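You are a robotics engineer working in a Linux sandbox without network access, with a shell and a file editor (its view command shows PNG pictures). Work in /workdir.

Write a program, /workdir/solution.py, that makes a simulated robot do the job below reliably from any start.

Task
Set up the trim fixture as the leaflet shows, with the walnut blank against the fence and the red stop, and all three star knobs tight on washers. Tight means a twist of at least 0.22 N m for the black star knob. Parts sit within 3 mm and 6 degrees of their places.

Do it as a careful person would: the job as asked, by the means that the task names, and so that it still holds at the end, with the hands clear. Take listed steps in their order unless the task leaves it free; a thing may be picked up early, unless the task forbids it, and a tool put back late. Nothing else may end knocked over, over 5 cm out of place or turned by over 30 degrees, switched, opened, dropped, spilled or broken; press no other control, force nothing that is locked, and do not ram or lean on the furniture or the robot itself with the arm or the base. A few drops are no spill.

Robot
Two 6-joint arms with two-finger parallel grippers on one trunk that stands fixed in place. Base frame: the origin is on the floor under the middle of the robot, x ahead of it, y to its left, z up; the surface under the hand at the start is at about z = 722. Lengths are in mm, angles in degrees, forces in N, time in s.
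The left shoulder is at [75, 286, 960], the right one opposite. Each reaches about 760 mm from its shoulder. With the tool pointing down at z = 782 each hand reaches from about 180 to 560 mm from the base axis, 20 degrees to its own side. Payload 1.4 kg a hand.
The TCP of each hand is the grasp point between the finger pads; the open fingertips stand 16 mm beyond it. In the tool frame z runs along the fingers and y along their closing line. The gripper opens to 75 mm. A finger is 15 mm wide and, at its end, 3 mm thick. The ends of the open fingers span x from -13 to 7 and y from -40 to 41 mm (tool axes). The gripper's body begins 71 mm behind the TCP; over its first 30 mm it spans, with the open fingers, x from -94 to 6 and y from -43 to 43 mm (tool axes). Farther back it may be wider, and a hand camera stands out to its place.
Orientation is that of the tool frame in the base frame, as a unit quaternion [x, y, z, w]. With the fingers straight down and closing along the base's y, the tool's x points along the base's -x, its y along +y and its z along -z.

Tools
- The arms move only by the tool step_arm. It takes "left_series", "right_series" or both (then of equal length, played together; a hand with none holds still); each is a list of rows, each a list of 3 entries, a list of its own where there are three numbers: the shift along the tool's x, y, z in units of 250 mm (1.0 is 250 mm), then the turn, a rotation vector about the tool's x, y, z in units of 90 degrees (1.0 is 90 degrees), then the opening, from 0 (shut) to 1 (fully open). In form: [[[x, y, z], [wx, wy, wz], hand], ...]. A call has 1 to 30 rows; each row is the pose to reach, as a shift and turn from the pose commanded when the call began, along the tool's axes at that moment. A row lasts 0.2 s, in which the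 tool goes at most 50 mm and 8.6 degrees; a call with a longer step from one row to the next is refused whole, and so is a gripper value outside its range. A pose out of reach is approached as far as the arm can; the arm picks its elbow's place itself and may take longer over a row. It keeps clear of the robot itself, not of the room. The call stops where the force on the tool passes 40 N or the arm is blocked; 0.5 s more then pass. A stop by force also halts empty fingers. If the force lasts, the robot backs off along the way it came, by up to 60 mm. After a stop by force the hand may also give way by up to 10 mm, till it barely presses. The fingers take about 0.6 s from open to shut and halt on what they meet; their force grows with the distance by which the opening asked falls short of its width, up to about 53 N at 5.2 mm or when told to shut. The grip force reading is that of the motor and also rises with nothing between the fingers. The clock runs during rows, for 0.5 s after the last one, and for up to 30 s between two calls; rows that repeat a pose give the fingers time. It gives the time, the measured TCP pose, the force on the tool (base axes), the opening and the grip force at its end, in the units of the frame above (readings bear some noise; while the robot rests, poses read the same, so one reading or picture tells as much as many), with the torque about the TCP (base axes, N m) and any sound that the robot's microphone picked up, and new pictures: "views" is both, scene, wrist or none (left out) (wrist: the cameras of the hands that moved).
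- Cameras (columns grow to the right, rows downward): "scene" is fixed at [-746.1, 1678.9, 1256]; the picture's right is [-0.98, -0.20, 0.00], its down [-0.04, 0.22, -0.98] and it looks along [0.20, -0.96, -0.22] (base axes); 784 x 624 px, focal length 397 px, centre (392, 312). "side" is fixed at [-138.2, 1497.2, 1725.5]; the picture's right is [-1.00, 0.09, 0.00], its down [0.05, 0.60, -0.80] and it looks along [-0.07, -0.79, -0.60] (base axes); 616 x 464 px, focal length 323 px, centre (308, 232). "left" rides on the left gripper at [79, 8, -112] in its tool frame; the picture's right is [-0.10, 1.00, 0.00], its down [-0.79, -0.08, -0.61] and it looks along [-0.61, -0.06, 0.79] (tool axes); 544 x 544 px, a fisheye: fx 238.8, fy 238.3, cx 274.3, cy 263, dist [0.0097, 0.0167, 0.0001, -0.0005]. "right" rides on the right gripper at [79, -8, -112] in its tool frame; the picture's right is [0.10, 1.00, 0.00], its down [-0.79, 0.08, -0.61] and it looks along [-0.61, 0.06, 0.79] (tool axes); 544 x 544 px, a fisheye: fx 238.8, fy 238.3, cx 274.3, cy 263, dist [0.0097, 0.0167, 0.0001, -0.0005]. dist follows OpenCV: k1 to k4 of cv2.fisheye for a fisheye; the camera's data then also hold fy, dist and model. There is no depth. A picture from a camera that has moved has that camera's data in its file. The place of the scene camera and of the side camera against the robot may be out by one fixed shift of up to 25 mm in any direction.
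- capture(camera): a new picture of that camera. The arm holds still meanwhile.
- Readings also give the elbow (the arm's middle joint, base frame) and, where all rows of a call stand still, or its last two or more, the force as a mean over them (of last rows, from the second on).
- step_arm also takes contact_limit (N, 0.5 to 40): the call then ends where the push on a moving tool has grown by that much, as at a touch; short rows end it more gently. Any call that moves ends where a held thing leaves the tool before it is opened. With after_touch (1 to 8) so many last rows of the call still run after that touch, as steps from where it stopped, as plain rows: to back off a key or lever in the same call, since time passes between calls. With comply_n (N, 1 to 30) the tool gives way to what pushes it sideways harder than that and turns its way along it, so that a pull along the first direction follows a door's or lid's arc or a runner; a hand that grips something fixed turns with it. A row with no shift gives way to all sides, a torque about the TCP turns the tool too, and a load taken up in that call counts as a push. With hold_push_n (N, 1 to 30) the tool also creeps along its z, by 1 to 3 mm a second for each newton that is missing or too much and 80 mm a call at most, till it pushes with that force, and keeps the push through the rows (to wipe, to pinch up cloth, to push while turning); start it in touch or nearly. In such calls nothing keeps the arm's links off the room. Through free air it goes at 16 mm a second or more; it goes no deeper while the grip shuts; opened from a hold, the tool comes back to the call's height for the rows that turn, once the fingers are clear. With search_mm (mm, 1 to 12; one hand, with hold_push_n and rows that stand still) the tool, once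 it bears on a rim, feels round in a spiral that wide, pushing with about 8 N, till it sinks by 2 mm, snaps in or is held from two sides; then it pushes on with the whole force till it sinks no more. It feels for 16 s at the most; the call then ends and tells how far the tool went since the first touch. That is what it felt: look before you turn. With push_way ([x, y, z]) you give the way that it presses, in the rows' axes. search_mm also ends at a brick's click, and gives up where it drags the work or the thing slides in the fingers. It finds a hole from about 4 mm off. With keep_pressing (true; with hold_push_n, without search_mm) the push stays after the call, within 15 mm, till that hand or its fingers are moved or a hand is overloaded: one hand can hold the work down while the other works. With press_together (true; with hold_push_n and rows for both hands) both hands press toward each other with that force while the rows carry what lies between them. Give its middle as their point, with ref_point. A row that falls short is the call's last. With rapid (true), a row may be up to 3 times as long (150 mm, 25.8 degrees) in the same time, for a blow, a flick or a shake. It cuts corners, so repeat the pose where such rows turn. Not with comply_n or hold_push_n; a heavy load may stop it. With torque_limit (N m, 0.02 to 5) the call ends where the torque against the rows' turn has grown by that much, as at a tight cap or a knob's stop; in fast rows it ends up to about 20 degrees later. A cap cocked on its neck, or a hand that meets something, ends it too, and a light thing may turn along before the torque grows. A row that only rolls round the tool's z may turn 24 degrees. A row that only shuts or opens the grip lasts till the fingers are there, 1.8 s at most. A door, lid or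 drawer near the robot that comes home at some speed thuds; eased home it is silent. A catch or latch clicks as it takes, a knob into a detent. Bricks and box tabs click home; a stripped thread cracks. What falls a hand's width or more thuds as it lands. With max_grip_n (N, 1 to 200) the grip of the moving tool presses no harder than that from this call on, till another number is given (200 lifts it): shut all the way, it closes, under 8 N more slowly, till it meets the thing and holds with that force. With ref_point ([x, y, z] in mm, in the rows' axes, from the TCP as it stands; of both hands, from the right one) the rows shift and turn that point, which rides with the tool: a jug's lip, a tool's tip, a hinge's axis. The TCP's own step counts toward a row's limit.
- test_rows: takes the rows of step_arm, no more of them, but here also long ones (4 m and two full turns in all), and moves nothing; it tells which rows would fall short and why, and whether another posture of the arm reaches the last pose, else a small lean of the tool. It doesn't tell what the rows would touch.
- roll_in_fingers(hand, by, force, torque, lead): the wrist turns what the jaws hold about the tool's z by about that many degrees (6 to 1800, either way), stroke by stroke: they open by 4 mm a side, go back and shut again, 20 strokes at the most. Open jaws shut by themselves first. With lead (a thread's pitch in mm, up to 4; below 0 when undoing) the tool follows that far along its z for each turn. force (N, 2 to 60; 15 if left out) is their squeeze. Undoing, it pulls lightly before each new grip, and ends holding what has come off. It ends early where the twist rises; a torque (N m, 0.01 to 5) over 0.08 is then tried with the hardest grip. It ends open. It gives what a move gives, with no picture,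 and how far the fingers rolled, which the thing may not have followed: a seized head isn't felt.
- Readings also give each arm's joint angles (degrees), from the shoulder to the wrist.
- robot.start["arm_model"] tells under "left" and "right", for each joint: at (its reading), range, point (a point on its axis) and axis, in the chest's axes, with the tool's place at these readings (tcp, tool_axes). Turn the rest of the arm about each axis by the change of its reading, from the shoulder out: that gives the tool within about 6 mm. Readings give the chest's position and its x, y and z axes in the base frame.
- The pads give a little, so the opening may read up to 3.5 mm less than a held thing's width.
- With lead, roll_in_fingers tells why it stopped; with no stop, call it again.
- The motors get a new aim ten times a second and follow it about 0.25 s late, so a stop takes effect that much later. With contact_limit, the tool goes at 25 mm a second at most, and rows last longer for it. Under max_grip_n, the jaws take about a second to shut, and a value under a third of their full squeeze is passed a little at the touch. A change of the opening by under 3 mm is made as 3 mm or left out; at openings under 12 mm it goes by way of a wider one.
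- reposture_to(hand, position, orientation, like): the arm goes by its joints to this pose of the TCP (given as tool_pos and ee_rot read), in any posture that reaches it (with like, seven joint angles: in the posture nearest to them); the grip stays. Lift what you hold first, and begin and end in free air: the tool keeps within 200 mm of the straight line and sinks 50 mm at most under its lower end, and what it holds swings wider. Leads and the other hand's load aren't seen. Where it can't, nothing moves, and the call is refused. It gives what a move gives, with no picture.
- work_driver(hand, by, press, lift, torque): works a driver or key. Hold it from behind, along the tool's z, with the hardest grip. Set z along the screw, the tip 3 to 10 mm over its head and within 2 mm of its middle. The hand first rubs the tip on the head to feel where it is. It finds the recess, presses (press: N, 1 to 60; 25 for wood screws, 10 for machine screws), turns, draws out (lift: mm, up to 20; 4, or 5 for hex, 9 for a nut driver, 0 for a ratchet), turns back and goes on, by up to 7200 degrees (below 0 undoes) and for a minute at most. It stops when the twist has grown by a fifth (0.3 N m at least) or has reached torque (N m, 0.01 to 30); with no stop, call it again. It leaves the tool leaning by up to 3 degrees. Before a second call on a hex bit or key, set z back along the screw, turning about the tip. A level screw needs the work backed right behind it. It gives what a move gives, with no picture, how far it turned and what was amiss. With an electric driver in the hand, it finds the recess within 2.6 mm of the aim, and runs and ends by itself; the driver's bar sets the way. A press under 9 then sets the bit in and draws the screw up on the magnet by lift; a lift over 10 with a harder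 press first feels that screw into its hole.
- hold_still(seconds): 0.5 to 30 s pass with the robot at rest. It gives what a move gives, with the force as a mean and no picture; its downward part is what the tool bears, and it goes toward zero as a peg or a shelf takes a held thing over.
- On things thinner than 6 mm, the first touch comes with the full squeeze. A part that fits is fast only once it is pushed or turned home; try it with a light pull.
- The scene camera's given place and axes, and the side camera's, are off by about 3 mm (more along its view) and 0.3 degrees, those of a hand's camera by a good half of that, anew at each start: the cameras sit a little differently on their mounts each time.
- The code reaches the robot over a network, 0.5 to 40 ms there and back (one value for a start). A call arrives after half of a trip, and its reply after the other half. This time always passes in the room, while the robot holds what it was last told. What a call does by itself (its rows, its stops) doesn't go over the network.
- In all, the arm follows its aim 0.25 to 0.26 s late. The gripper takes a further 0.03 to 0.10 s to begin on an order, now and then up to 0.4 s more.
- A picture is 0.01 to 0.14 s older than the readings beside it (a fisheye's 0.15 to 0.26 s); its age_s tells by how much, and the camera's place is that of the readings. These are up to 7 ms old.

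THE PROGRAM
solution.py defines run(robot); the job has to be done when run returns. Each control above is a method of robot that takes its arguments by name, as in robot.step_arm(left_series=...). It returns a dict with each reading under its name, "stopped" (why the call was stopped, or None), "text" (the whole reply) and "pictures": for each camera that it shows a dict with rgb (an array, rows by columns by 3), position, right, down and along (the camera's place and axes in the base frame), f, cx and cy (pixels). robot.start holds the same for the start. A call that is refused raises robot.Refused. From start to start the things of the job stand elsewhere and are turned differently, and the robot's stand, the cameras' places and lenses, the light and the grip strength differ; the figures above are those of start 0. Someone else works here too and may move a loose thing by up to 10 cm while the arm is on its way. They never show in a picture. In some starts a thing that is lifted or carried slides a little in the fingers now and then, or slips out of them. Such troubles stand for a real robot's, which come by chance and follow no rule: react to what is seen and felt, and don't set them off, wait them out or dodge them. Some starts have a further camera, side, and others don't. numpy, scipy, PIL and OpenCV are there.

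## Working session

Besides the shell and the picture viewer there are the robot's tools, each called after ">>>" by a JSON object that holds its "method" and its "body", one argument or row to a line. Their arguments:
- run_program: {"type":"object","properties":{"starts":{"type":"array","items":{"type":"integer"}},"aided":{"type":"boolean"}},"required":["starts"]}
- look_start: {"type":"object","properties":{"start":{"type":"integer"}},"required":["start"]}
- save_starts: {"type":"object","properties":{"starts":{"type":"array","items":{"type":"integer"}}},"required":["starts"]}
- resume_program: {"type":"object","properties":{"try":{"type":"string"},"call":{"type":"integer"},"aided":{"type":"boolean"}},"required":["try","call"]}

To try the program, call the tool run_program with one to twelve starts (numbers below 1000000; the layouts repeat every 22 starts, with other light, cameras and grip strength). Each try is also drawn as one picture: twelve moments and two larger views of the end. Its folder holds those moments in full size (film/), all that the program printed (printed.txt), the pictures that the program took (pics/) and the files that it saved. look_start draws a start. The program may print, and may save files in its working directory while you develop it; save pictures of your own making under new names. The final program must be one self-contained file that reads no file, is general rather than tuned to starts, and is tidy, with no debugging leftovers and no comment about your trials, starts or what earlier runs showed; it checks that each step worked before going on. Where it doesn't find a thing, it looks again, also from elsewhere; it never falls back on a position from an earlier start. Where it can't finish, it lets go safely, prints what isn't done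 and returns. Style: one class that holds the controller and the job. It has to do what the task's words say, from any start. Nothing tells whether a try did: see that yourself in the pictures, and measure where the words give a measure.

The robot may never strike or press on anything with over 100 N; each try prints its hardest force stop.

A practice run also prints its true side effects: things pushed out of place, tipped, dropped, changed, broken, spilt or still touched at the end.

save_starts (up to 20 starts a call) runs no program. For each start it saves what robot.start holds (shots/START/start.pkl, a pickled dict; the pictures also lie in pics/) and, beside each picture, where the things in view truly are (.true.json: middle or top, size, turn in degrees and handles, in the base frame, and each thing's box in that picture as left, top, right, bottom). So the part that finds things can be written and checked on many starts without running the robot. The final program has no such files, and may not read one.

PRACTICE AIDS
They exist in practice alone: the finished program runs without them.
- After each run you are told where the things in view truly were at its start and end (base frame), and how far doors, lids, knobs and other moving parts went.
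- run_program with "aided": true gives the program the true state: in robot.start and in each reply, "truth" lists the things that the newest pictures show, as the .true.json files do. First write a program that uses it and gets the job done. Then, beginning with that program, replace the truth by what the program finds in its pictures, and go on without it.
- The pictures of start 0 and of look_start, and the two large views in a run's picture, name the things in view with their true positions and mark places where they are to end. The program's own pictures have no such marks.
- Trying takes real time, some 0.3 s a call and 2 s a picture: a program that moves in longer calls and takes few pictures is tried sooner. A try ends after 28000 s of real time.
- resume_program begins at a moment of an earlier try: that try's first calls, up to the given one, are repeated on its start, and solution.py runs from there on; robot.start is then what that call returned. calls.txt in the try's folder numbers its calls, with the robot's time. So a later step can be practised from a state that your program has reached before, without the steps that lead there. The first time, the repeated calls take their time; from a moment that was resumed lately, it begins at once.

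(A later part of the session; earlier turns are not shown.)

```bash
cd /workdir; cat src/40_vision.py src/45_find.py
```

```text
    # Pictures

    @staticmethod
    def project(view, points):
        local = (points - view.pose[:3, 3]) @ view.pose[:3, :3]
        across = np.hypot(local[..., 0], local[..., 1]) + 1e-9
        angle = np.minimum(np.arctan2(across, local[..., 2]), 1.8)
        radius = angle * np.polyval(view.lens, angle ** 2)
        return local[..., :2] * (radius / across)[..., None] * view.focal + view.centre

    @staticmethod
    def rays(view, pixels):
        flat = (pixels - view.centre) / view.focal
        angle = radius = np.hypot(flat[..., 0], flat[..., 1]) + 1e-9
        for _ in range(6):
            angle = radius / np.polyval(view.lens, angle ** 2)
        local = np.concatenate([flat * (np.sin(angle) / radius)[..., None], np.cos(angle)[..., None]], -1)
        return local @ view.pose[:3, :3].T

    def on_level(self, view, pixels, height):
        """Where the rays through these pixels meet a level."""
        rays, eye = self.rays(view, pixels), view.pose[:3, 3]
        return eye + rays * ((height - eye[2]) / np.minimum(rays[..., 2], -1e-3))[..., None]

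    @staticmethod
    def sample(image, pixels):
        grid = pixels.reshape(len(pixels), -1, 2).astype(np.float32)
        values = cv2.remap(image, grid, None, cv2.INTER_LINEAR, borderMode=cv2.BORDER_CONSTANT)
        return values.reshape(pixels.shape[:-1] + image.shape[2:])

    def cover(self, view, pieces, margin=0):
        """The pixels that these convex clouds of points cover."""
        mask = np.zeros(view.image.shape[:2], np.uint8)
        for piece in pieces:
            outline = cv2.convexHull((self.project(view, piece) * 16).astype(np.int32))
            cv2.fillConvexPoly(mask, outline, 1, shift=4)
        return cv2.dilate(mask, np.ones((2 * margin + 1,) * 2, np.uint8)) > 0

    @staticmethod
    def finger_pieces(width):
        pieces = []
        for side in (1, -1):
            cuts = [np.c_[oblong(x0, x1, y0, y1) + (0, width / 2), np.full(4, z)] * (1, side, 1)
                    for z, x0, x1, y0, y1 in FINGER]
            pieces += [np.vstack(pair) for pair in zip(cuts, cuts[1:])]
        return pieces

    def new_view(self, arm, picture):
        """A picture of a hand camera, with the pixels that the hand itself leaves free."""
        view = Record(arm=arm, pose=self.camera(arm), lens=np.r_[picture['dist'][::-1], 1], tints={},
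                      focal=np.array([picture['f'], picture['fy']]), centre=np.array([picture['cx'], picture['cy']]),
                      image=cv2.GaussianBlur(picture['rgb'].astype(np.float32), (0, 0), 0.6))
        rows, columns = np.indices(view.image.shape[:2])
        inside = np.hypot(columns - view.centre[0], rows - view.centre[1]) < 1.09 * view.focal[0]
        carriage = oblong(-95, 11, -arm.width / 2 - 24, max(44, arm.width / 2 + 24)) * (1, arm.side)
        hand = self.finger_pieces(arm.width) + [extruded(*prism) for prism in HAND + [(carriage, -72, -63)]]
        view.free = inside & ~self.cover(view, [carry(self.tool(arm), piece) for piece in hand], 4)
        return view

    def tint(self, view, kind):
        """How much each pixel has the colour of this kind of part, from 0 to 1."""
        if not view.tints:
            grid = np.stack(np.meshgrid(np.arange(-150, 151, 10), np.arange(-390, 391, 10), [BOARD_TOP]), -1)
            grid = grid.reshape(-1, 3)
            pixels = self.project(view, grid[~self.hidden_by(self.fixed[1], view.pose[:3, 3], grid, 3)])
            colours = self.sample(view.image, pixels)[self.sample(view.free.astype(np.float32), pixels) > 0.99]
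            grey = np.median(colours, 0) if len(colours) > 20 else np.full(3, 120.0)
            red, green, blue = np.moveaxis(np.log((view.image + 2) / (grey + 2)), -1, 0).astype(np.float32)
            bright = np.maximum(red, blue)
            around = cv2.morphologyEx(cv2.blur(bright, (5, 5)), cv2.MORPH_CLOSE, np.ones((65, 65), np.uint8))
            view.tints[None] = np.dstack([red - blue, red - green, bright, bright - around.clip(-0.6, 0.1)])
            slope = np.hypot(*np.gradient(green))
            view.tints['washer'] = slope ** 2 / (slope ** 2 + 0.035 ** 2)
        if kind not in view.tints:
            tint = 1
            for weights, low, high, soft in TINTS[kind]:
                value = view.tints[None] @ np.float32(weights)
                tint = tint * np.clip(0.5 + np.minimum(value - low, high - value) / (2 * soft), 0, 1)
            view.tints[kind] = tint
        return view.tints[kind]

    # Edges

    @staticmethod
    def edges(thing, eye):
        """Short lengths of the edges that face the eye: middles, ways, and kinds.

        Kind 1 is part of the outline and 2 the rim of a hole; both have their inside on the left.
        """
        eye = carry(np.linalg.inv(thing.pose), eye)
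        runs = []
        for outline, low, high in thing.shape.prisms:
            ahead = np.roll(outline, -1, 0)
            way = unit(ahead - outline)
            front = ((eye[:2] - outline) * way[:, ::-1] * (1, -1)).sum(1) > 0
            for level, sense, facing in ((high, 1, eye[2] > high), (low, -1, eye[2] < low)):
                ends = [np.c_[points, np.full(len(points), level)][front | facing] for points in (outline, ahead)]
                runs.append((*ends[::sense if facing else -sense], (front != facing)[front | facing]))
            before = np.roll(front, 1)
            sharp = (way * np.roll(way, 1, 0)).sum(1) < 0.6
            shown = (front != before) | (front & sharp & (len(outline) < 12))
            heights = np.where(before[shown, None], (low, high), (high, low)).T
            runs.append((*(np.c_[outline[shown], z] for z in heights), (front != before)[shown]))
        top, bottom = thing.shape.corners[:, 2].max(), thing.shape.corners[:, 2].min()
        for x, y, radius in thing.shape.holes:
            rim = np.c_[circle(radius, (x, y), 16), np.full(16, top if eye[2] > top else bottom)]
            runs.append((rim, np.roll(rim, -1 if eye[2] > top else 1, 0), np.full(16, 2)))
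        starts, ends, kinds = (np.concatenate(column) for column in zip(*runs))
        counts = np.maximum(1, np.linalg.norm(ends - starts, axis=1) // (2.9 + thing.shape.radius / 200)).astype(int)
        run = np.repeat(np.arange(len(counts)), counts)
        ways = (ends - starts)[run] / counts[run, None]
        middles = starts[run] + ways * (np.arange(len(run)) - (np.cumsum(counts) - counts)[run] + 0.5)[:, None]
        return carry(thing.pose, middles), ways @ thing.pose[:3, :3].T, kinds[run]

    @staticmethod
    def hidden_by(thing, eye, points, margin):
        """Which points lie behind or within the thing, made thicker by the margin."""
        back = np.linalg.inv(thing.pose)
        eye, points = carry(back, eye), carry(back, points)
        hidden = np.zeros(len(points), bool)
        near = np.linalg.norm(np.cross(unit(points - eye), eye), axis=1) < thing.shape.radius + 2
        for piece in thing.shape.pieces if near.any() else ():
            normals = piece.planes[:, :3]
            rate = (points[near] - eye) @ normals.T
            cross = (margin - piece.planes[:, 3] - normals @ eye) / np.where(np.abs(rate) < 1e-9, 1e-9, rate)
            hidden[near] |= np.where(rate < 0, cross, 0).max(1) < np.where(rate >= 0, cross, 1).min(1).clip(max=1)
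        return hidden

    def probe(self, view, things, pivot, doubt):
        """Seeks the visible edges of these things in the picture, each across its own way."""
        eye = view.pose[:3, 3]
        found = [self.edges(thing, eye) for thing in things]
        names = np.repeat([thing.kind for thing in things], [len(points) for points, _, _ in found])
        points, ways, kinds = (np.concatenate(column) for column in zip(*found))
        free = view.free.astype(np.float32)
        shown = (self.sample(free, self.project(view, points)) > 0.5) & ((names != 'board') | (points[:, 2] > 11))
        for other in self.fixed + self.parts + things[:1]:
            loose = all(other is not thing for thing in things + self.fixed)
            margin = 1.0 if loose and things[0] is self.fixed[0] else -0.3
            shown[shown] = ~self.hidden_by(other, eye, points[shown], margin) if shown.any() else False
        if not shown.any():
            return None
        points, ways, kinds, names = points[shown], ways[shown], kinds[shown], names[shown]
        pixels = self.project(view, points)
        along = (self.project(view, points + ways / 100) - pixels) * 100
        share = np.minimum(1, np.linalg.norm(along, axis=1) / 4)
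        along = unit(along)
        across = along[:, ::-1] * (-1, 1)
        slope = ((self.project(view, points + np.eye(3)[:, None] / 100) - pixels) * across).sum(-1).T * 100
        slope = np.c_[slope, np.radians(np.cross(points - pivot, slope))]
        reach = int(np.clip(2.5 * np.percentile(np.sqrt((slope @ doubt * slope).sum(1)), 80), 4, 60))
        offsets = np.arange(-reach - 2.0, reach + 3)
        line = pixels[:, None] + across[:, None] * offsets[:, None]
        colour = sum(self.sample(view.image, line + side * along[:, None]) for side in (-1.3, 0, 1.3)) / 3
        change = (colour[:, 2:] - colour[:, :-2]) / 2
        strength = np.sqrt((change ** 2).mean(-1) + 3 * change.var(-1))
        outward_lighter = ((kinds == 2) & (names != 'washer')) | ((kinds == 1) & (names == 'stud'))
        strength[outward_lighter] = change[outward_lighter].mean(-1)
        strength[names == 'board'] = change[names == 'board'] @ (0.8, 0, -0.8)
        strength = np.maximum(strength, 0) * (self.sample(free, line[:, 1:-1]) > 0.99)
        before, here, after = strength[:, :-2], strength[:, 1:-1], strength[:, 2:]
        peaks = (here > before) & (here >= after) & (before > 0) & (after > 0)
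        contrast = peaks * here / (colour[:, 2:-2].mean(-1) + 25)
        weight = contrast ** 2 / (contrast ** 2 + 0.03 ** 2) * (contrast > 0.01)
        if things[0].kind in TINTS:
            tint = self.sample(self.tint(view, things[0].kind), line)
            inner, outer = tint[:, :-4], tint[:, 4:]
            weight *= np.where(kinds[:, None] == 1, 0.15 + 0.85 * inner * (1 - 0.7 * outer), 0.7)
        best = np.argsort(-weight * (1 + contrast), 1)[:, :4]
        shift = offsets[2:-2] + np.clip((before - after) / 2 / np.minimum(before - 2 * here + after, -1e-9), -0.5, 0.5)
        return Record(shift=np.take_along_axis(shift, best, 1), weight=np.take_along_axis(weight, best, 1),
                      share=share, slope=slope, reach=np.full(len(share), reach))

    @staticmethod
    def agreement(edges, steps, blur):
        misfit = edges.shift - (steps @ edges.slope.T)[..., None]
        return edges.weight * edges.share[:, None] / (1 + (misfit / blur) ** 2) ** 2

    def descend(self, edges, step, mean, sureness, blurs):
        """Robust least squares from one first guess: the step, its information, and its merit."""
        rows = np.arange(len(edges.share))
        for blur in blurs:
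            agreement = self.agreement(edges, step, blur)
            best = agreement.argmax(1)
            weighted = edges.slope.T * agreement[rows, best] / 0.8 ** 2
            information = weighted @ edges.slope
            step = np.linalg.solve(information + sureness, weighted @ edges.shift[rows, best] + sureness @ mean)
        merit = self.agreement(edges, step, blurs[-1]).max(1).sum()
        return Record(step=step, information=information, merit=merit, count=edges.share.sum(), edges=edges,
                      rank=merit - (step - mean) @ sureness @ (step - mean) / 2)

    def align(self, views, things, pivot, doubt):
        """Finds the motion about the pivot that lays the things' edges on those in the pictures."""
        sureness, moved, fit = np.linalg.inv(doubt), frame(pivot), None
        for _ in range(4):
            back = frame(pivot) @ np.linalg.inv(moved)
            probes = [self.probe(Record(**{**vars(view), 'pose': back @ view.pose}), things, pivot, doubt)
                      for view in views]
            probes = [vars(probe) for probe in probes if probe]
            if not probes:
                return None
            edges = Record(**{key: np.concatenate([probe[key] for probe in probes]) for key in probes[0]})
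            mean, reach = between(frame(pivot), back @ frame(pivot)), edges.reach.max()
            if reach > 5:
                guesses = self.random.multivariate_normal(np.zeros(6), doubt, 20 * reach + 100)
                guesses[0] = 0
                few = Record(**{key: value[::1 + len(value) // 300] for key, value in vars(edges).items()})
                order = np.argsort(-self.agreement(few, guesses, reach / 5).max(-1).sum(-1))[:10]
                fits = [self.descend(edges, guess, mean, sureness, np.geomspace(reach * 0.3, 1.5, 8))
                        for guess in guesses[order]]
                fit = max(fits, key=lambda candidate: candidate.rank)
            else:
                fit = self.descend(edges, np.zeros(6), mean, sureness, [2, 1.5, 1, 1, 0.8, 0.8])
            moved = moved @ frame(fit.step[:3], turn(fit.step[3:]))
            doubt = doubt / 9
            if reach <= 5 and np.abs(edges.slope @ fit.step).max() < 0.7:
                break
        fit.motion = moved @ np.linalg.inv(frame(pivot))
        return fit

    def locate(self, view):
        """Finds the camera by the board's edges, and learns the arm's errors from that."""
        arm = view.arm
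        slope = self.camera_slope(arm)
        fit = self.align([view], self.fixed, view.pose[:3, 3], slope @ arm.doubt @ slope.T)
        if fit and fit.merit < 0.33 * fit.count:
            wider = arm.doubt + BOARD_SLIP
            second = self.align([view], self.fixed, view.pose[:3, 3], slope @ wider @ slope.T)
            if second and second.merit > 1.3 * fit.merit + 10:
                fit, arm.doubt = second, wider
        view.located = bool(fit) and fit.merit > max(25, 0.15 * fit.count)
        if view.located:
            expected = slope @ arm.doubt @ slope.T
            found = np.linalg.inv(fit.motion) @ view.pose
            noise = np.linalg.inv(fit.information + 1e-6 * np.eye(6)) * 2
            gain = arm.doubt @ slope.T @ np.linalg.inv(expected)
            for _ in range(2):
                arm.hidden = arm.hidden + gain @ between(self.camera(arm), found)
            arm.doubt = arm.doubt - arm.doubt @ slope.T @ np.linalg.solve(expected + noise, slope @ arm.doubt)
            view.pose = found
        return fit

    def find_board(self, views):
        """Seeks the grey board on the wooden table; the pose found is in the views' own frame."""
        cell = 6
        xs, ys = np.arange(150, 960, cell), np.arange(-900, 901, cell)
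        grid = np.stack(np.meshgrid(xs, ys, [TABLE_HEIGHT + BOARD_TOP], indexing='ij'), -1)[:, :, 0]
        greyness = 0
        for view in views:
            pixels = self.project(view, grid)
            colour = self.sample(view.image, pixels)
            warmth = (colour[..., 0] - colour[..., 2]) / (colour[..., 0] + colour[..., 2] + 20)
            light = colour.mean(-1) * (self.sample(view.free.astype(np.float32), pixels) > 0.99)
            usable = light > 0.4 * np.percentile(light, 95)
            low, high = np.percentile(warmth[usable], (5, 60))
            greyness = greyness + np.clip(((low + high) / 2 - warmth) / (high - low) * 3, -1, 1) * usable
        offsets = np.stack(np.meshgrid(*[np.arange(-80, 81) * cell] * 2, [0], indexing='ij'), -1)[:, :, 0]
        found = []
        for yaw in range(-45, 46, 3):
            beyond = (np.abs(offsets @ turn(yaw * Z)) - (160, 400, 100)).max(-1)
            template = np.select([beyond < -50, beyond < 0, beyond < 50], [0.3, 1, -1]).astype(np.float32)
            match = cv2.filter2D(greyness.astype(np.float32), -1, template, borderType=cv2.BORDER_CONSTANT)
            row, column = np.unravel_index(match.argmax(), match.shape)
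            found.append((match.max(), xs[row], ys[column], yaw))
        _, x, y, yaw = max(found)
        return frame((x, y, TABLE_HEIGHT), turn(yaw * Z))

    def refine(self, part, views, doubt):
        """Fits a part's pose to its edges in the pictures."""
        fit = self.align(views, [part], part.pose[:3, 3], doubt)
        if fit:
            part.pose = fit.motion @ part.pose
        return fit

    # Finding parts

    def loose(self):
        return [part for part in self.parts if not part.placed]

    def sightings(self, kind, views, middle, reach):
        """Poses in which the pictures, laid out on the table, look like this kind of part; the best first."""
        cell = 1.5 if kind in ('pin', 'washer') else 3
        low, high = np.maximum(TABLE[0], middle[:2] - reach), np.minimum(TABLE[1], middle[:2] + reach)
        grid = np.stack(np.meshgrid(*map(np.arange, low, high, (cell, cell)), indexing='ij'), -1)
        ground = self.height_at(self.relief(0, self.loose()), grid)
        points = np.dstack([grid, ground + USUAL_REST[kind][2, 3] * (2 if kind == 'washer' else 1)])
        known = [carry(part.pose, piece.corners) for part in self.parts for piece in part.shape.pieces
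                 if not (part.placed and part.kind in ('stop', 'featherboard'))]
        looks = weights = 0
        for view in views:
            clear = (view.free & ~self.cover(view, known + LEAFLET, 3)).astype(np.float32)
            pixels, sight = self.project(view, points), view.pose[:3, 3] - points
            weight = self.sample(clear, pixels) * (250 * sight[..., 2] / (sight ** 2).sum(-1)) ** 3
            looks = looks + weight * (2 * self.sample(self.tint(view, kind), pixels) - 1)
            weights = weights + weight
        looks = (looks / (weights + 0.01)).astype(np.float32)
        found = []
        for pose, template in self.templates(kind, cell):
            match = cv2.filter2D(looks, -1, template, borderType=cv2.BORDER_CONSTANT) * (ground < 50)
            peaks = (match == cv2.dilate(match, np.ones((9, 9), np.uint8))) & (match > 0.4)
            found += [(match[at], frame((*grid[at], ground[at])) @ pose) for at in zip(*np.nonzero(peaks))]
        kept = []
        for _, pose in sorted(found, key=lambda pair: -pair[0]):
            if all(np.linalg.norm(pose[:2, 3] - other[:2, 3]) > 18 for other in kept):
                kept.append(pose)
        return kept

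    @staticmethod
    def templates(kind, cell):
        """A part's resting poses, each with a picture from above that is positive on it and negative round it."""
        size = int((SHAPES[kind].radius + 14) / cell)
        grid = np.stack(np.meshgrid(*[np.arange(-size, size + 1) * cell] * 2, indexing='ij'), -1)
        yaws = [0] if kind in ('knob', 'washer') else np.arange(0, 180, 4 if SHAPES[kind].radius > 100 else 10)
        for yaw in yaws:
            pose = frame(rotation=turn(yaw * Z)) @ USUAL_REST[kind]
            planes = ConvexHull(carry(pose, SHAPES[kind].corners)[:, :2]).equations
            beyond = (grid @ planes[:, :2].T + planes[:, 2]).max(-1)
            if kind == 'washer':
                on = (np.abs(beyond) < 0.9) | (np.abs(beyond + 7.6) < 0.9)
                off = (np.abs(beyond + 3.8) < 1.2) | (np.abs(beyond - 6) < 1.5)
            else:
                on, off = beyond < -2 * (kind == 'knob'), (beyond > cell) & (beyond < 4 * cell)
            yield pose, (on / on.sum() - off / off.sum()).astype(np.float32)

    def guesses(self, kind, sighting):
        """The poses that a sighting may stand for."""
        place = sighting[:3, 3] - USUAL_REST[kind][2, 3] * Z
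        if kind == 'knob':
            ground = self.height_at(self.relief(0, self.loose()), place[:2] + circle(9, count=8))
            return [frame((*place[:2], level), turn(yaw * Z)) @ rest for level in np.unique(ground)
                    for rest in RESTS[kind] for yaw in ((0, 30) if abs(rest[2, 2]) > 0.99 else range(0, 360, 30))]
        yaw = np.degrees(np.arctan2(-sighting[0, 1], sighting[1, 1]))
        halves = (0, 180) if kind in ('stop', 'featherboard') else (0,)
        shifts = np.arange(-36, 37, 12) if kind in ('fence', 'blank') else (0,)
        return [frame(place, turn((yaw + half) * Z)) @ frame(shift * X) @ rest
                for rest in RESTS[kind] for half in halves for shift in shifts]

    def likeness(self, part, views, fit):
        """How well a fitted part explains the pictures, from 0 to 1: by all its edges, by those that
        fix it in its least certain direction, and by its colour."""
        if not fit or fit.count < 8:
            return 0
        ways = unit(fit.edges.slope[:, :3]) @ part.pose[:3, :2]
        agreement = self.agreement(fit.edges, fit.step, 0.8).max(1)
        weakest = (agreement @ ways ** 2 / (fit.edges.share @ ways ** 2 + 2)).min()
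        likeness = (fit.merit / (fit.count + 5) + weakest) / 2
        if part.kind in TINTS:
            pieces = [carry(part.pose, piece.corners) for piece in part.shape.pieces]
            inside, near = (np.hstack([self.tint(view, part.kind)[self.cover(view, pieces, margin) & view.free]
                                       for view in views]) for margin in (0, 6))
            outside = (near.sum() - inside.sum()) / (len(near) - len(inside) + 1)
            likeness *= np.clip(0.4 + inside.sum() / (len(inside) + 1) - outside, 0, 1)
        return likeness

    def examine(self, kind, poses, views, shift=4):
        """The part of this kind that fits the pictures best, starting from each of these poses."""
        place = poses[0][:3, 3]
        views = [view for view in views if self.sample(view.free.astype(np.float32), self.project(view, place[None]))]
        views = sorted(views, key=lambda view: np.sum((view.pose[:3, 3] - place) ** 2) / view.pose[2, 3])[:3]
        best = Record(likeness=0)
        for pose in poses if views else ():
            ground = self.height_at(self.relief(0, self.loose()), carry(pose, SHAPES[kind].corners))
            may_lean = pose[2, 2] > 0.9 if kind == 'pin' else np.ptp(ground) > 5 and kind != 'washer'
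            for leaning in range(1 + may_lean):
                part = self.new_thing(kind, pose)
                spin = min(10, 350 / part.shape.radius)
                fit = self.refine(part, views, self.pose_doubt(part, shift, 0.4 + 2 * leaning, 0.5 + 5 * leaning, spin))
                unusual = leaning + (kind == 'fence' and abs(pose[2, 2]) < 0.5)
                part.likeness = self.likeness(part, views, fit) * (0.7 if kind == 'pin' else 0.88) ** unusual
                best = max(best, part, key=lambda thing: thing.likeness)
        return best

    def find(self, kind, views, count=1, middle=np.zeros(3), reach=700):
        """Up to so many parts of this kind that the pictures show near a place and that are not yet known."""
        if not views:
            return []
        choices = [self.guesses(kind, pose) for pose in self.sightings(kind, views, middle, reach)[:count + 2]]
        choices += [[pose] for pose in HOLDERS.get(kind, ()) if np.abs(pose[:2, 3] - middle[:2]).max() < reach]
        found = []
        for part in sorted((self.examine(kind, poses, views) for poses in choices), key=lambda part: -part.likeness):
            if part.likeness > LEAST_LIKENESS[kind] and len(found) < count and not any(
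                    other.kind == kind and np.linalg.norm((other.pose - part.pose)[:2, 3]) < 20
                    for other in self.parts + found):
                found.append(part)
        return found

    def close_views(self, place):
        """Pictures of a place from two sides, by the nearer hand."""
        for arm in sorted(self.arms, key=lambda arm: np.linalg.norm(self.base(arm) - place)):
            views = [self.look_at(arm, place, 200, 15, swing) for swing in (-25, 25)]
            views = [view for view in views if view and view.located]
            if views:
                return views
        return []

    def fetch(self, kind, goal):
        """A loose part of this kind, freshly seen: where it was last, or else anywhere on the table."""
        place, tries = HOLDERS.get(kind, [goal])[0][:3, 3], 0
        known = [part for part in self.loose() if part.kind == kind]
        if known:
            last = min(known, key=lambda part: np.linalg.norm((part.pose - goal)[:3, 3]) + 400 * part.tries)
            place, tries = last.pose[:3, 3] * (1, 1, 0) + 25 * Z, last.tries
            self.parts = [part for part in self.parts if part is not last]
        others = np.stack(np.meshgrid((-270, -80, 90), np.arange(-440, 441, 220), [BOARD_TOP]), -1).reshape(-1, 3)
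        for at in [place, *sorted(others, key=lambda other: np.linalg.norm(other - place))]:
            missing = COUNTS[kind] - sum(part.kind == kind for part in self.parts)
            found = self.find(kind, self.close_views(at), missing, at, 150 + SHAPES[kind].radius)
            self.note('fetch', kind, at, [(round(part.likeness, 2), part.pose[:3, 3].round(1).tolist()) for part in found])
            if found:
                self.parts += found
                part = min(found, key=lambda part: np.linalg.norm(part.pose[:3, 3] - at))
                part.tries = tries
                return part
        raise Mishap(f'no loose {kind} is to be seen')
```

```bash
cd /workdir; cat src/60_handle.py src/62_parts.py src/63_press.py
```

```text
    # Handling

    def park(self, arm):
        """Takes an arm up to its own side, out of the other's way."""
        pose = frame(arm.points[0] * (1, 1, 0) + (260, 130 * arm.side, TABLE_HEIGHT + 250), DOWN)
        goal = self.inverse(arm, self.stand(arm) @ pose)[0]
        if np.abs(goal - arm.joints).max() > 6:
            self.travel(arm, goal)

    def use(self, arm):
        for other in self.arms:
            if other is not arm:
                self.park(other)

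    def look_at(self, arm, point, distance=190, lean=20, swing=0):
        joints = self.viewpoint(arm, np.asarray(point, float), distance, lean, swing)
        if joints is None:
            return None
        self.use(arm)
        self.travel(arm, joints)
        return self.look(arm)

    def go_over(self, arm, tool, height):
        """Travels to a place above a tool pose, or as near to that as the arm reaches."""
        self.use(arm)
        joints = self.inverse(arm, tool)[0]
        above = self.line(arm, raised(tool, height), tool, joints)[-1]
        state = self.state(arm, above)
        above[1] += (tool[2, 3] + height - state.pose[2, 3]) / state.jacobian[2, 1]
        self.travel(arm, above)

    def rise(self, arm, height, speed=15):
        goal = raised(self.tool(arm), height)
        path = self.line(arm, goal)
        state = self.state(arm, path[-1])
        last = path[-1] + SHOULDER * (goal[2, 3] - state.pose[2, 3]) / state.jacobian[2, 1]
        self.follow(arm, ([*path, last], speed))

    @staticmethod
    def pose_doubt(part, shift, height, tilt, spin):
        """The covariance of a part's pose; a round part's turn about its own axis can't be seen."""
        doubt = spread(shift, shift, height, tilt, tilt, spin)
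        if part.kind in ('pin', 'washer'):
            across = np.eye(3) - 0.999 * np.outer(part.pose[:3, 2], part.pose[:3, 2])
            doubt[3:, 3:] = across @ doubt[3:, 3:] @ across
        return doubt

    def pick(self, part, move):
        arm, grip = move.arm, move.grip
        part.pose = move.start
        arm.opening = min(75.0, move.width + 2 * JAW_ROOM)
        self.go_over(arm, part.pose @ grip, 45)
        self.confirm(part, self.look(arm))
        tool = part.pose @ grip
        self.reach_down(arm, tool)
        self.grip(arm, 0)
        self.note('gripped', arm.width, between(self.tool(arm), tool))
        if not -4 < arm.width - move.width < 3:
            raise Mishap(f'the jaws missed the {part.kind}')
        view = self.look(arm)
        arm.origin = part.pose
        self.centre_in_jaws(arm, part, grip)
        self.refine(part, [view], self.pose_doubt(part, 1.0, 0.3, 0.5, 1))
        arm.held, arm.held_width = part, arm.width
        arm.grasp = arm.first_grasp = np.linalg.inv(self.camera(arm)) @ part.pose
        self.rise(arm, 45)

    def confirm(self, part, view):
        """Makes sure that a part still lies where it was seen; each further try at it asks for less."""
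        likeness = self.likeness(part, [view], self.refine(part, [view], self.pose_doubt(part, 1.5, 0.3, 0.3, 2)))
        self.note('hover', part.kind, likeness)
        part.tries += 1
        if likeness < LEAST_LIKENESS[part.kind] * max(0.45, 0.75 ** part.tries):
            raise Mishap(f'the {part.kind} is no longer where it was')

    def centre_in_jaws(self, arm, part, grip):
        """Moves a part's pose as shutting jaws move the part: to their middle and square to them."""
        tool, planned = self.tool(arm), part.pose @ grip
        if part.kind not in ('pin', 'washer'):
            twist = np.degrees(np.arcsin(np.cross(planned[:3, 1], tool[:3, 1])[2]))
            planned = nudge(planned, (0, 0, 0, 0, 0, twist))
        level = unit(tool[:3, 1] * (1, 1, 0))
        planned[:3, 3] += level * ((tool[:3, 3] - planned[:3, 3]) @ tool[:3, 1])
        part.pose = planned @ np.linalg.inv(grip)

    def see_held(self, arm):
        """Looks at the held part again, since it may have slid in the fingers."""
        part = arm.held
        if arm.width < arm.held_width - 5:
            raise Mishap(f'the {part.kind} slipped out of the fingers')
        view = self.look(arm)
        fits = []
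        for shift, tilt in ((0.8, 1), (4, 5)):
            part.pose = self.camera(arm) @ arm.first_grasp
            axes = np.kron(np.eye(2), self.tool(arm)[:3, :3])
            doubt = axes @ spread(shift, 0.6, shift, 0.5, tilt, 0.5 + 4 * (part.kind == 'knob')) @ axes.T
            fit = self.refine(part, [view], doubt)
            fits.append((fit.merit if fit else 0, part.pose))
        slid = fits[1][0] > 1.3 * fits[0][0] + 1.5
        part.pose = fits[int(slid)][1]
        arm.grasp = np.linalg.inv(self.camera(arm)) @ part.pose
        if slid:
            self.note('SLID')
            arm.first_grasp = arm.grasp

    def tool_for(self, arm, pose):
        """The tool's pose that brings the held part to this one."""
        return pose @ np.linalg.inv(arm.held.pose) @ self.tool(arm)

    def let_go(self, arm, room=3):
        arm.held = None
        self.grip(arm, arm.width + 2 * room + 2)

    def line_up(self, arm, entry):
        """Steers the held part, picture by picture, to where the shoulder alone lowers it into its entry."""
        part = arm.held
        spin = FITS[part.kind][2]
        mouth = -Z * np.sign(entry[2, 2]) * np.abs(part.shape.corners[:, 2]).max()

        def miss():
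            state, point, target = self.state(arm), carry(part.pose, mouth), carry(entry, mouth)
            fall = np.cross(state.axes[1], point - state.points[1])
            height = point[2] - target[2]
            wanted = height if 2 < height < 7 else 4.5
            return np.r_[target + fall / fall[2] * wanted - point, between(part.pose, entry)[3:]], point, height

        def within(error, slack):
            return (max(np.hypot(*error[:2]), abs(error[5]) * spin, np.hypot(*error[3:5]) / 3) < slack
                    and abs(error[2]) < 0.1)

        for attempt in range(8):
            self.see_held(arm)
            self.note('line', attempt, *miss()[::2])
            if within(miss()[0], 0.45 + 0.06 * attempt):
                break
            for _ in range(4):
                self.pulse(arm, *miss()[:2], spin, 0.25)
                if within(miss()[0], 0.4):
                    break
        if not within(miss()[0] * (1, 1, 0, 1, 1, 1), 3):
            raise Mishap(f'the {part.kind} could not be lined up')
        return miss()[2]

    def lower(self, arm, gap, goal):
        """Lowers the tool softly: over the gap by the shoulder alone, which never strays, then straight."""
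        start, lead = arm.joints, SHOULDER * FRICTION * self.stickiness(arm, arm.joints)
        step = SHOULDER * gap / -self.state(arm).jacobian[2, 1]
        rows = [start + lead + step * share for share in (0, 0.3, 0.6, 0.85, 1, 1)]
        end = self.inverse(arm, goal, start)[0]
        rows += self.rows_along(arm, [start + step, end], 4)
        self.play(arm, rows + [rows[-1]] * 2 + [end])

    def enter(self, arm, seat):
        """Brings the held part onto its pins or studs or into its hole, as far as the hand is to take it.

        A part that has to lean is let go as soon as the play of its holes is used up.
        """
        part = arm.held
        lift, release, _ = FITS[part.kind]
        entry = raised(seat, lift)
        release = max(release, lift - 7 - HOLE_PLAY / (np.hypot(*seat[:2, 2]) + 1e-3))
        self.note('lean', np.degrees(np.hypot(*seat[:2, 2])), release)
        self.approach(arm, entry)
        if self.inverse(arm, self.tool_for(arm, raised(seat, release)))[1] < 0:
            raise Mishap(f'the {part.kind} sits too badly in the fingers')
        for attempt in range(9):
            shift = turn(attempt * 137 * Z) @ X * 0.9 * max(0, attempt - 1) ** 0.5
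            height = self.line_up(arm, frame(shift) @ entry)
            self.lower(arm, height + 2.5, self.tool_for(arm, raised(entry, max(-9, release - lift - 1))))
            if part.pose[2, 3] < entry[2, 3] - 3:
                self.sink(arm, raised(seat, release))
            self.see_held(arm)
            self.note('entered', between(entry, part.pose), arm.force)
            if part.pose[2, 3] < entry[2, 3] - min(8, lift - release - 2):
                return
            if part.shape.radius < 50:
                self.learn_height(arm, entry[2, 3] - 0.4)
            self.rise(arm, entry[2, 3] + 5.5 - part.pose[2, 3], 4)
        raise Mishap(f'the {part.kind} would not go on')

    def approach(self, arm, pose):
        self.go_over(arm, self.tool_for(arm, pose), 22)
        self.see_held(arm)
        self.slide(arm, self.tool_for(arm, raised(pose, 6)))

    def learn_height(self, arm, height):
        """A touch tells how high a small part is, and so how far along the line of sight it sits."""
        part, camera = arm.held, self.camera(arm)
        sight = unit(part.pose[:3, 3] - camera[:3, 3])
        miss = height - part.pose[2, 3]
        part.pose = frame(sight * np.clip((miss - np.clip(miss, -0.5, 0.5)) / min(sight[2], -0.4), -6, 6)) @ part.pose
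        arm.grasp = arm.first_grasp = np.linalg.inv(camera) @ part.pose

    def sink(self, arm, goal):
        """Takes the held part straight down to a pose, a little at a time, as long as it follows."""
        part = arm.held
        for _ in range(6):
            left = part.pose[2, 3] - goal[2, 3]
            if left < 1.5:
                break
            self.slide(arm, self.tool_for(arm, raised(goal, max(0, left - 10))), 4)
            self.note('sunk', between(goal, part.pose), arm.force)
            if part.pose[2, 3] - goal[2, 3] > left - 1:
                break

    def put_down(self, arm, pose):
        part = arm.held
        self.approach(arm, pose)
        self.settle(arm, self.tool_for(arm, raised(pose, 6)), 1.5, 3)
        self.lower(arm, part.pose[2, 3] - pose[2, 3], self.tool_for(arm, raised(pose, -3)))
        self.see_held(arm)
        self.note('put', between(pose, part.pose), arm.force)
        self.let_go(arm)
        part.pose = frame((*part.pose[:2, 3], pose[2, 3]), turn(between(pose, part.pose)[5] * Z) @ pose[:3, :3])
        self.rise(arm, 45)

    def set_aside(self, arm, pose):
        """Leaves the held part in a resting place, which for a pin may be a hole."""
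        holes = [hole for hole in HOLDERS['pin'] if np.linalg.norm((hole - pose)[:3, 3]) < 8]
        if arm.held.kind == 'pin' and holes:
            upright = turn(np.degrees(np.cross(pose[:3, 2], Z)) * np.sign(pose[2, 2])) @ pose[:3, :3]
            self.enter(arm, frame(holes[0][:3, 3], upright))
            self.let_go(arm)
            self.rise(arm, 45)
        else:
            self.put_down(arm, pose)

    def reach_down(self, arm, tool, accuracy=1.2):
        self.settle(arm, raised(tool, self.tool(arm)[2, 3] - tool[2, 3]), 2, 6)
        self.slide(arm, raised(tool, 1))
        self.settle(arm, tool, accuracy, accuracy)

    def note(self, *words):
        pass

    # Pressing and dragging

    def easiest(self, paths, opening, costs=0.0, without=(), spare=0):
        """The arm and the one of these paths of tool poses that go together best, if any do."""
        grounds = [self.relief(margin + spare // 2, without) + spare for margin in (2, 6)]
        worst = np.zeros((2, len(paths)))
        for arm, cost in zip(self.arms, worst):
            for tools in np.swapaxes(paths, 0, 1):
                left = np.isfinite(cost)
                cost[left] = np.maximum(cost[left], self.reach_cost(arm, tools[left], np.full(left.sum(), opening), grounds))
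        arm, path = np.unravel_index((worst + costs).argmin(), worst.shape)
        cost = (worst + costs)[arm, path]
        return Record(arm=self.arms[arm], path=paths[path], cost=cost) if np.isfinite(cost) else None

    def push_to_stop(self, blank):
        """Nudges the blank by its free end, with the side of the shut fingers, until it meets the stop."""
        stop = next(part for part in self.parts if part.kind == 'stop')
        face = stop.pose[:3, 0] * np.sign(stop.pose[1, 0])
        meeting = stop.pose[1, 3] + (22 - (blank.pose - stop.pose)[0, 3] * face[0]) / face[1]
        tail = blank.pose[:3, 3] + 110 * blank.pose[:3, 0] * np.sign(blank.pose[1, 0])
        goal = min(meeting, SEATS['blank'][0][1, 3] - 110) + 220
        rotations = turn(-np.arange(0, 46, 5)[:, None] * Y) @ DOWN
        tips = np.array([(tail[0] - 2, y, PLATE_TOP + 10) for y in (tail[1] + 11, goal)])
        way = self.easiest(frame(tips - 16 * rotations[:, None, :, 2], rotations[:, None]), 0, without=[blank])
        if not way:
            raise Mishap('neither hand can push the blank')
        arm = way.arm
        arm.opening = 0.0
        self.go_over(arm, way.path[0], 35)
        self.refine(blank, [self.look(arm)], self.pose_doubt(blank, 1.5, 0.3, 0.3, 1))
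        self.reach_down(arm, way.path[0], 1.5)
        if tail[1] > goal + 3:
            self.slide(arm, frame(8 * Y) @ way.path[1], 4)
        aim = tips[1] + 5 * Y
        for _ in range(6):
            for _ in range(8):
                tip = carry(self.tool(arm), 16 * Z)
                if tip[1] < aim[1] + 0.3:
                    break
                self.pulse(arm, np.r_[0, max(-2, aim[1] - tip[1]), np.zeros(4)], tip, 0.1, 0.3, 0.1)
            blank.pose = frame(min(0, tip[1] - 3.5 - tail[1]) * Y) @ blank.pose
            self.pulse(arm, np.r_[0, 5.5, np.zeros(4)], tip, 0.1, 0.3, 0.1)
            self.refine(blank, [self.look(arm)], self.pose_doubt(blank, 1.5, 0.3, 0.3, 1))
            tail = blank.pose[:3, 3] + 110 * blank.pose[:3, 0] * np.sign(blank.pose[1, 0])
            self.note('pushed', tip, aim[1], tail, goal)
            if tail[1] < goal + 0.6:
                break
            aim[1] = tip[1] - np.clip(tail[1] - goal - 0.3, 0.5, 1.3)
        self.rise(arm, 45)

    def squeeze_to_fence(self, blank):
        """Shuts the jaws lightly over both fence and blank, which slides the blank up to the fence."""
        grips = self.grips('fence')
        across = min(PIN_HOLES[0][0] - 6, blank.pose[0, 3] + 25)
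        middle = frame((across, blank.pose[1, 3], PLATE_TOP + 16), turn(90 * Z))
        way = self.easiest(middle @ grips.poses[:, None], 75, grips.costs)
        if not way:
            raise Mishap('neither hand can span the fence and the blank')
        arm = way.arm
        arm.opening = 75.0
        self.go_over(arm, way.path[0], 40)
        self.look(arm)
        self.reach_down(arm, way.path[0], 2)
        self.grip(arm, 0, 12)
        self.note('squeezed', arm.width)
        self.let_go(arm)
        self.rise(arm, 45)
        return arm

    def way_to_press(self, part, shift, spot_costs):
        """How a hand best sets the tip of its shut fingers on a part's top and moves it by a shift."""
        up = np.eye(3)[np.abs(part.pose[2, :3]).argmax()]
        up = up * np.sign(part.pose[2, :3] @ up)
        spots = np.array([point for _, _, point, _ in GRIPS[part.kind]]) * (1 - np.abs(up))
        spots = carry(part.pose, spots + up * (part.shape.corners @ up).max())
        spots -= unit(shift) * 7 * (part.kind in ('stop', 'featherboard'))
        yaws, leans, rolls = (grid.reshape(-1, 1) for grid in np.meshgrid(
            np.arange(-60, 61, 20), np.arange(0, 56, 5), np.arange(-60, 61, 30)))
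        rotations = turn(yaws * Z) @ turn(-leans * Y) @ turn(rolls * Z) @ DOWN
        end, left, right, _, thickness = FINGER[0]
        corners = carry(frame(rotation=rotations), extruded(oblong(left, right, -thickness, thickness), end, end))
        lowest = corners[..., 2:] < corners[..., 2:].min(1, keepdims=True) + 0.01
        tips = (corners * lowest).sum(1) / lowest.sum(1)
        steps = np.linspace(0, 1, 2 + int(np.linalg.norm(shift) / 12))[:, None] * shift
        paths = frame((spots[:, None] - tips)[:, :, None] + steps, rotations[:, None]).reshape(-1, len(steps), 4, 4)
        return self.easiest(paths, 0, np.repeat(spot_costs(spots), len(rotations)), [part], 7 * shift.any())

    def press(self, part, way, force=8):
        """Bears on a part with the fingertips along a path, by aiming the soft joints so far beyond it."""
        arm, start, end = way.arm, way.path[0], way.path[-1]
        arm.opening = 0.0
        self.go_over(arm, start, 30)
        self.confirm(part, self.look(arm))
        self.reach_down(arm, raised(start, 1), 2)
        push = force * (0.4 * unit((end - start)[:3, 3]) - Z)
        first = self.inverse(arm, start, arm.joints)[0]
        rows = np.array([first] * 4 + self.rows_along(arm, [first, *self.line(arm, end, start)], 4))
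        states = self.state(arm, rows)
        lead = self.torques(states, carry(states.pose, (0, 0, 16)), push) / STIFFNESS
        rows += lead * np.minimum(1, np.arange(1, len(rows) + 1) / 4)[:, None]
        self.play(arm, [*rows, rows[-1], rows[-1]])
        self.note('pressed', between(end, self.tool(arm)), arm.force)
        self.play(arm, [arm.joints] * 2)
        self.rise(arm, 45)
        part.pose = frame((end - start)[:3, 3]) @ part.pose

    def way_to_drag(self, part):
        """How to draw a part that lies too awkwardly for the jaws to a better place close by."""
        grips, equals = self.grips(part.kind), frame(rotation=EQUAL_TURNS[part.kind])
        ground, *grounds = (self.relief(margin, [part]) for margin in (0, 2, 6))
        body = self.body(part)
        body = carry(part.pose, body - 1.5 * np.sign(body))
        level = self.height_at(ground, body).max()
        bases = np.array([self.base(arm)[:2] for arm in self.arms])
        choices = []
        for direction in circle(1, count=16):
            shifts = np.arange(5, 111, 5)[:, None] * np.r_[direction, 0]
            blocked = self.height_at(ground, body + shifts[:, None]).max(1) > level + 2
            for shift in shifts[:max(0, np.argmax(np.r_[blocked, True]) - 1)][:2:-6]:
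                pose = frame(shift) @ part.pose
                before, after = (np.linalg.norm(bases - at[:2, 3], axis=1).min() for at in (part.pose, pose))
                if after < max(before - 8, 450):
                    cost = (self.station(pose @ equals, grips, grounds).cost + grips.costs).min()
                    step_down = self.height_at(ground, pose[:3, 3]) < level - 2
                    choices.append((min(cost, 12) + max(after, 450) / 30 + 3 * step_down, shift))

        def awkwardness(spots):
            overhang = self.height_at(ground, spots) < level - 2
            return 2 * overhang + (np.linalg.norm((spots - part.pose[:3, 3])[:, :2], axis=1) / 45) ** 2

        ways = (self.way_to_press(part, shift, awkwardness) for _, shift in sorted(choices, key=lambda pair: pair[0]))
        return next(filter(None, ways), None)
```

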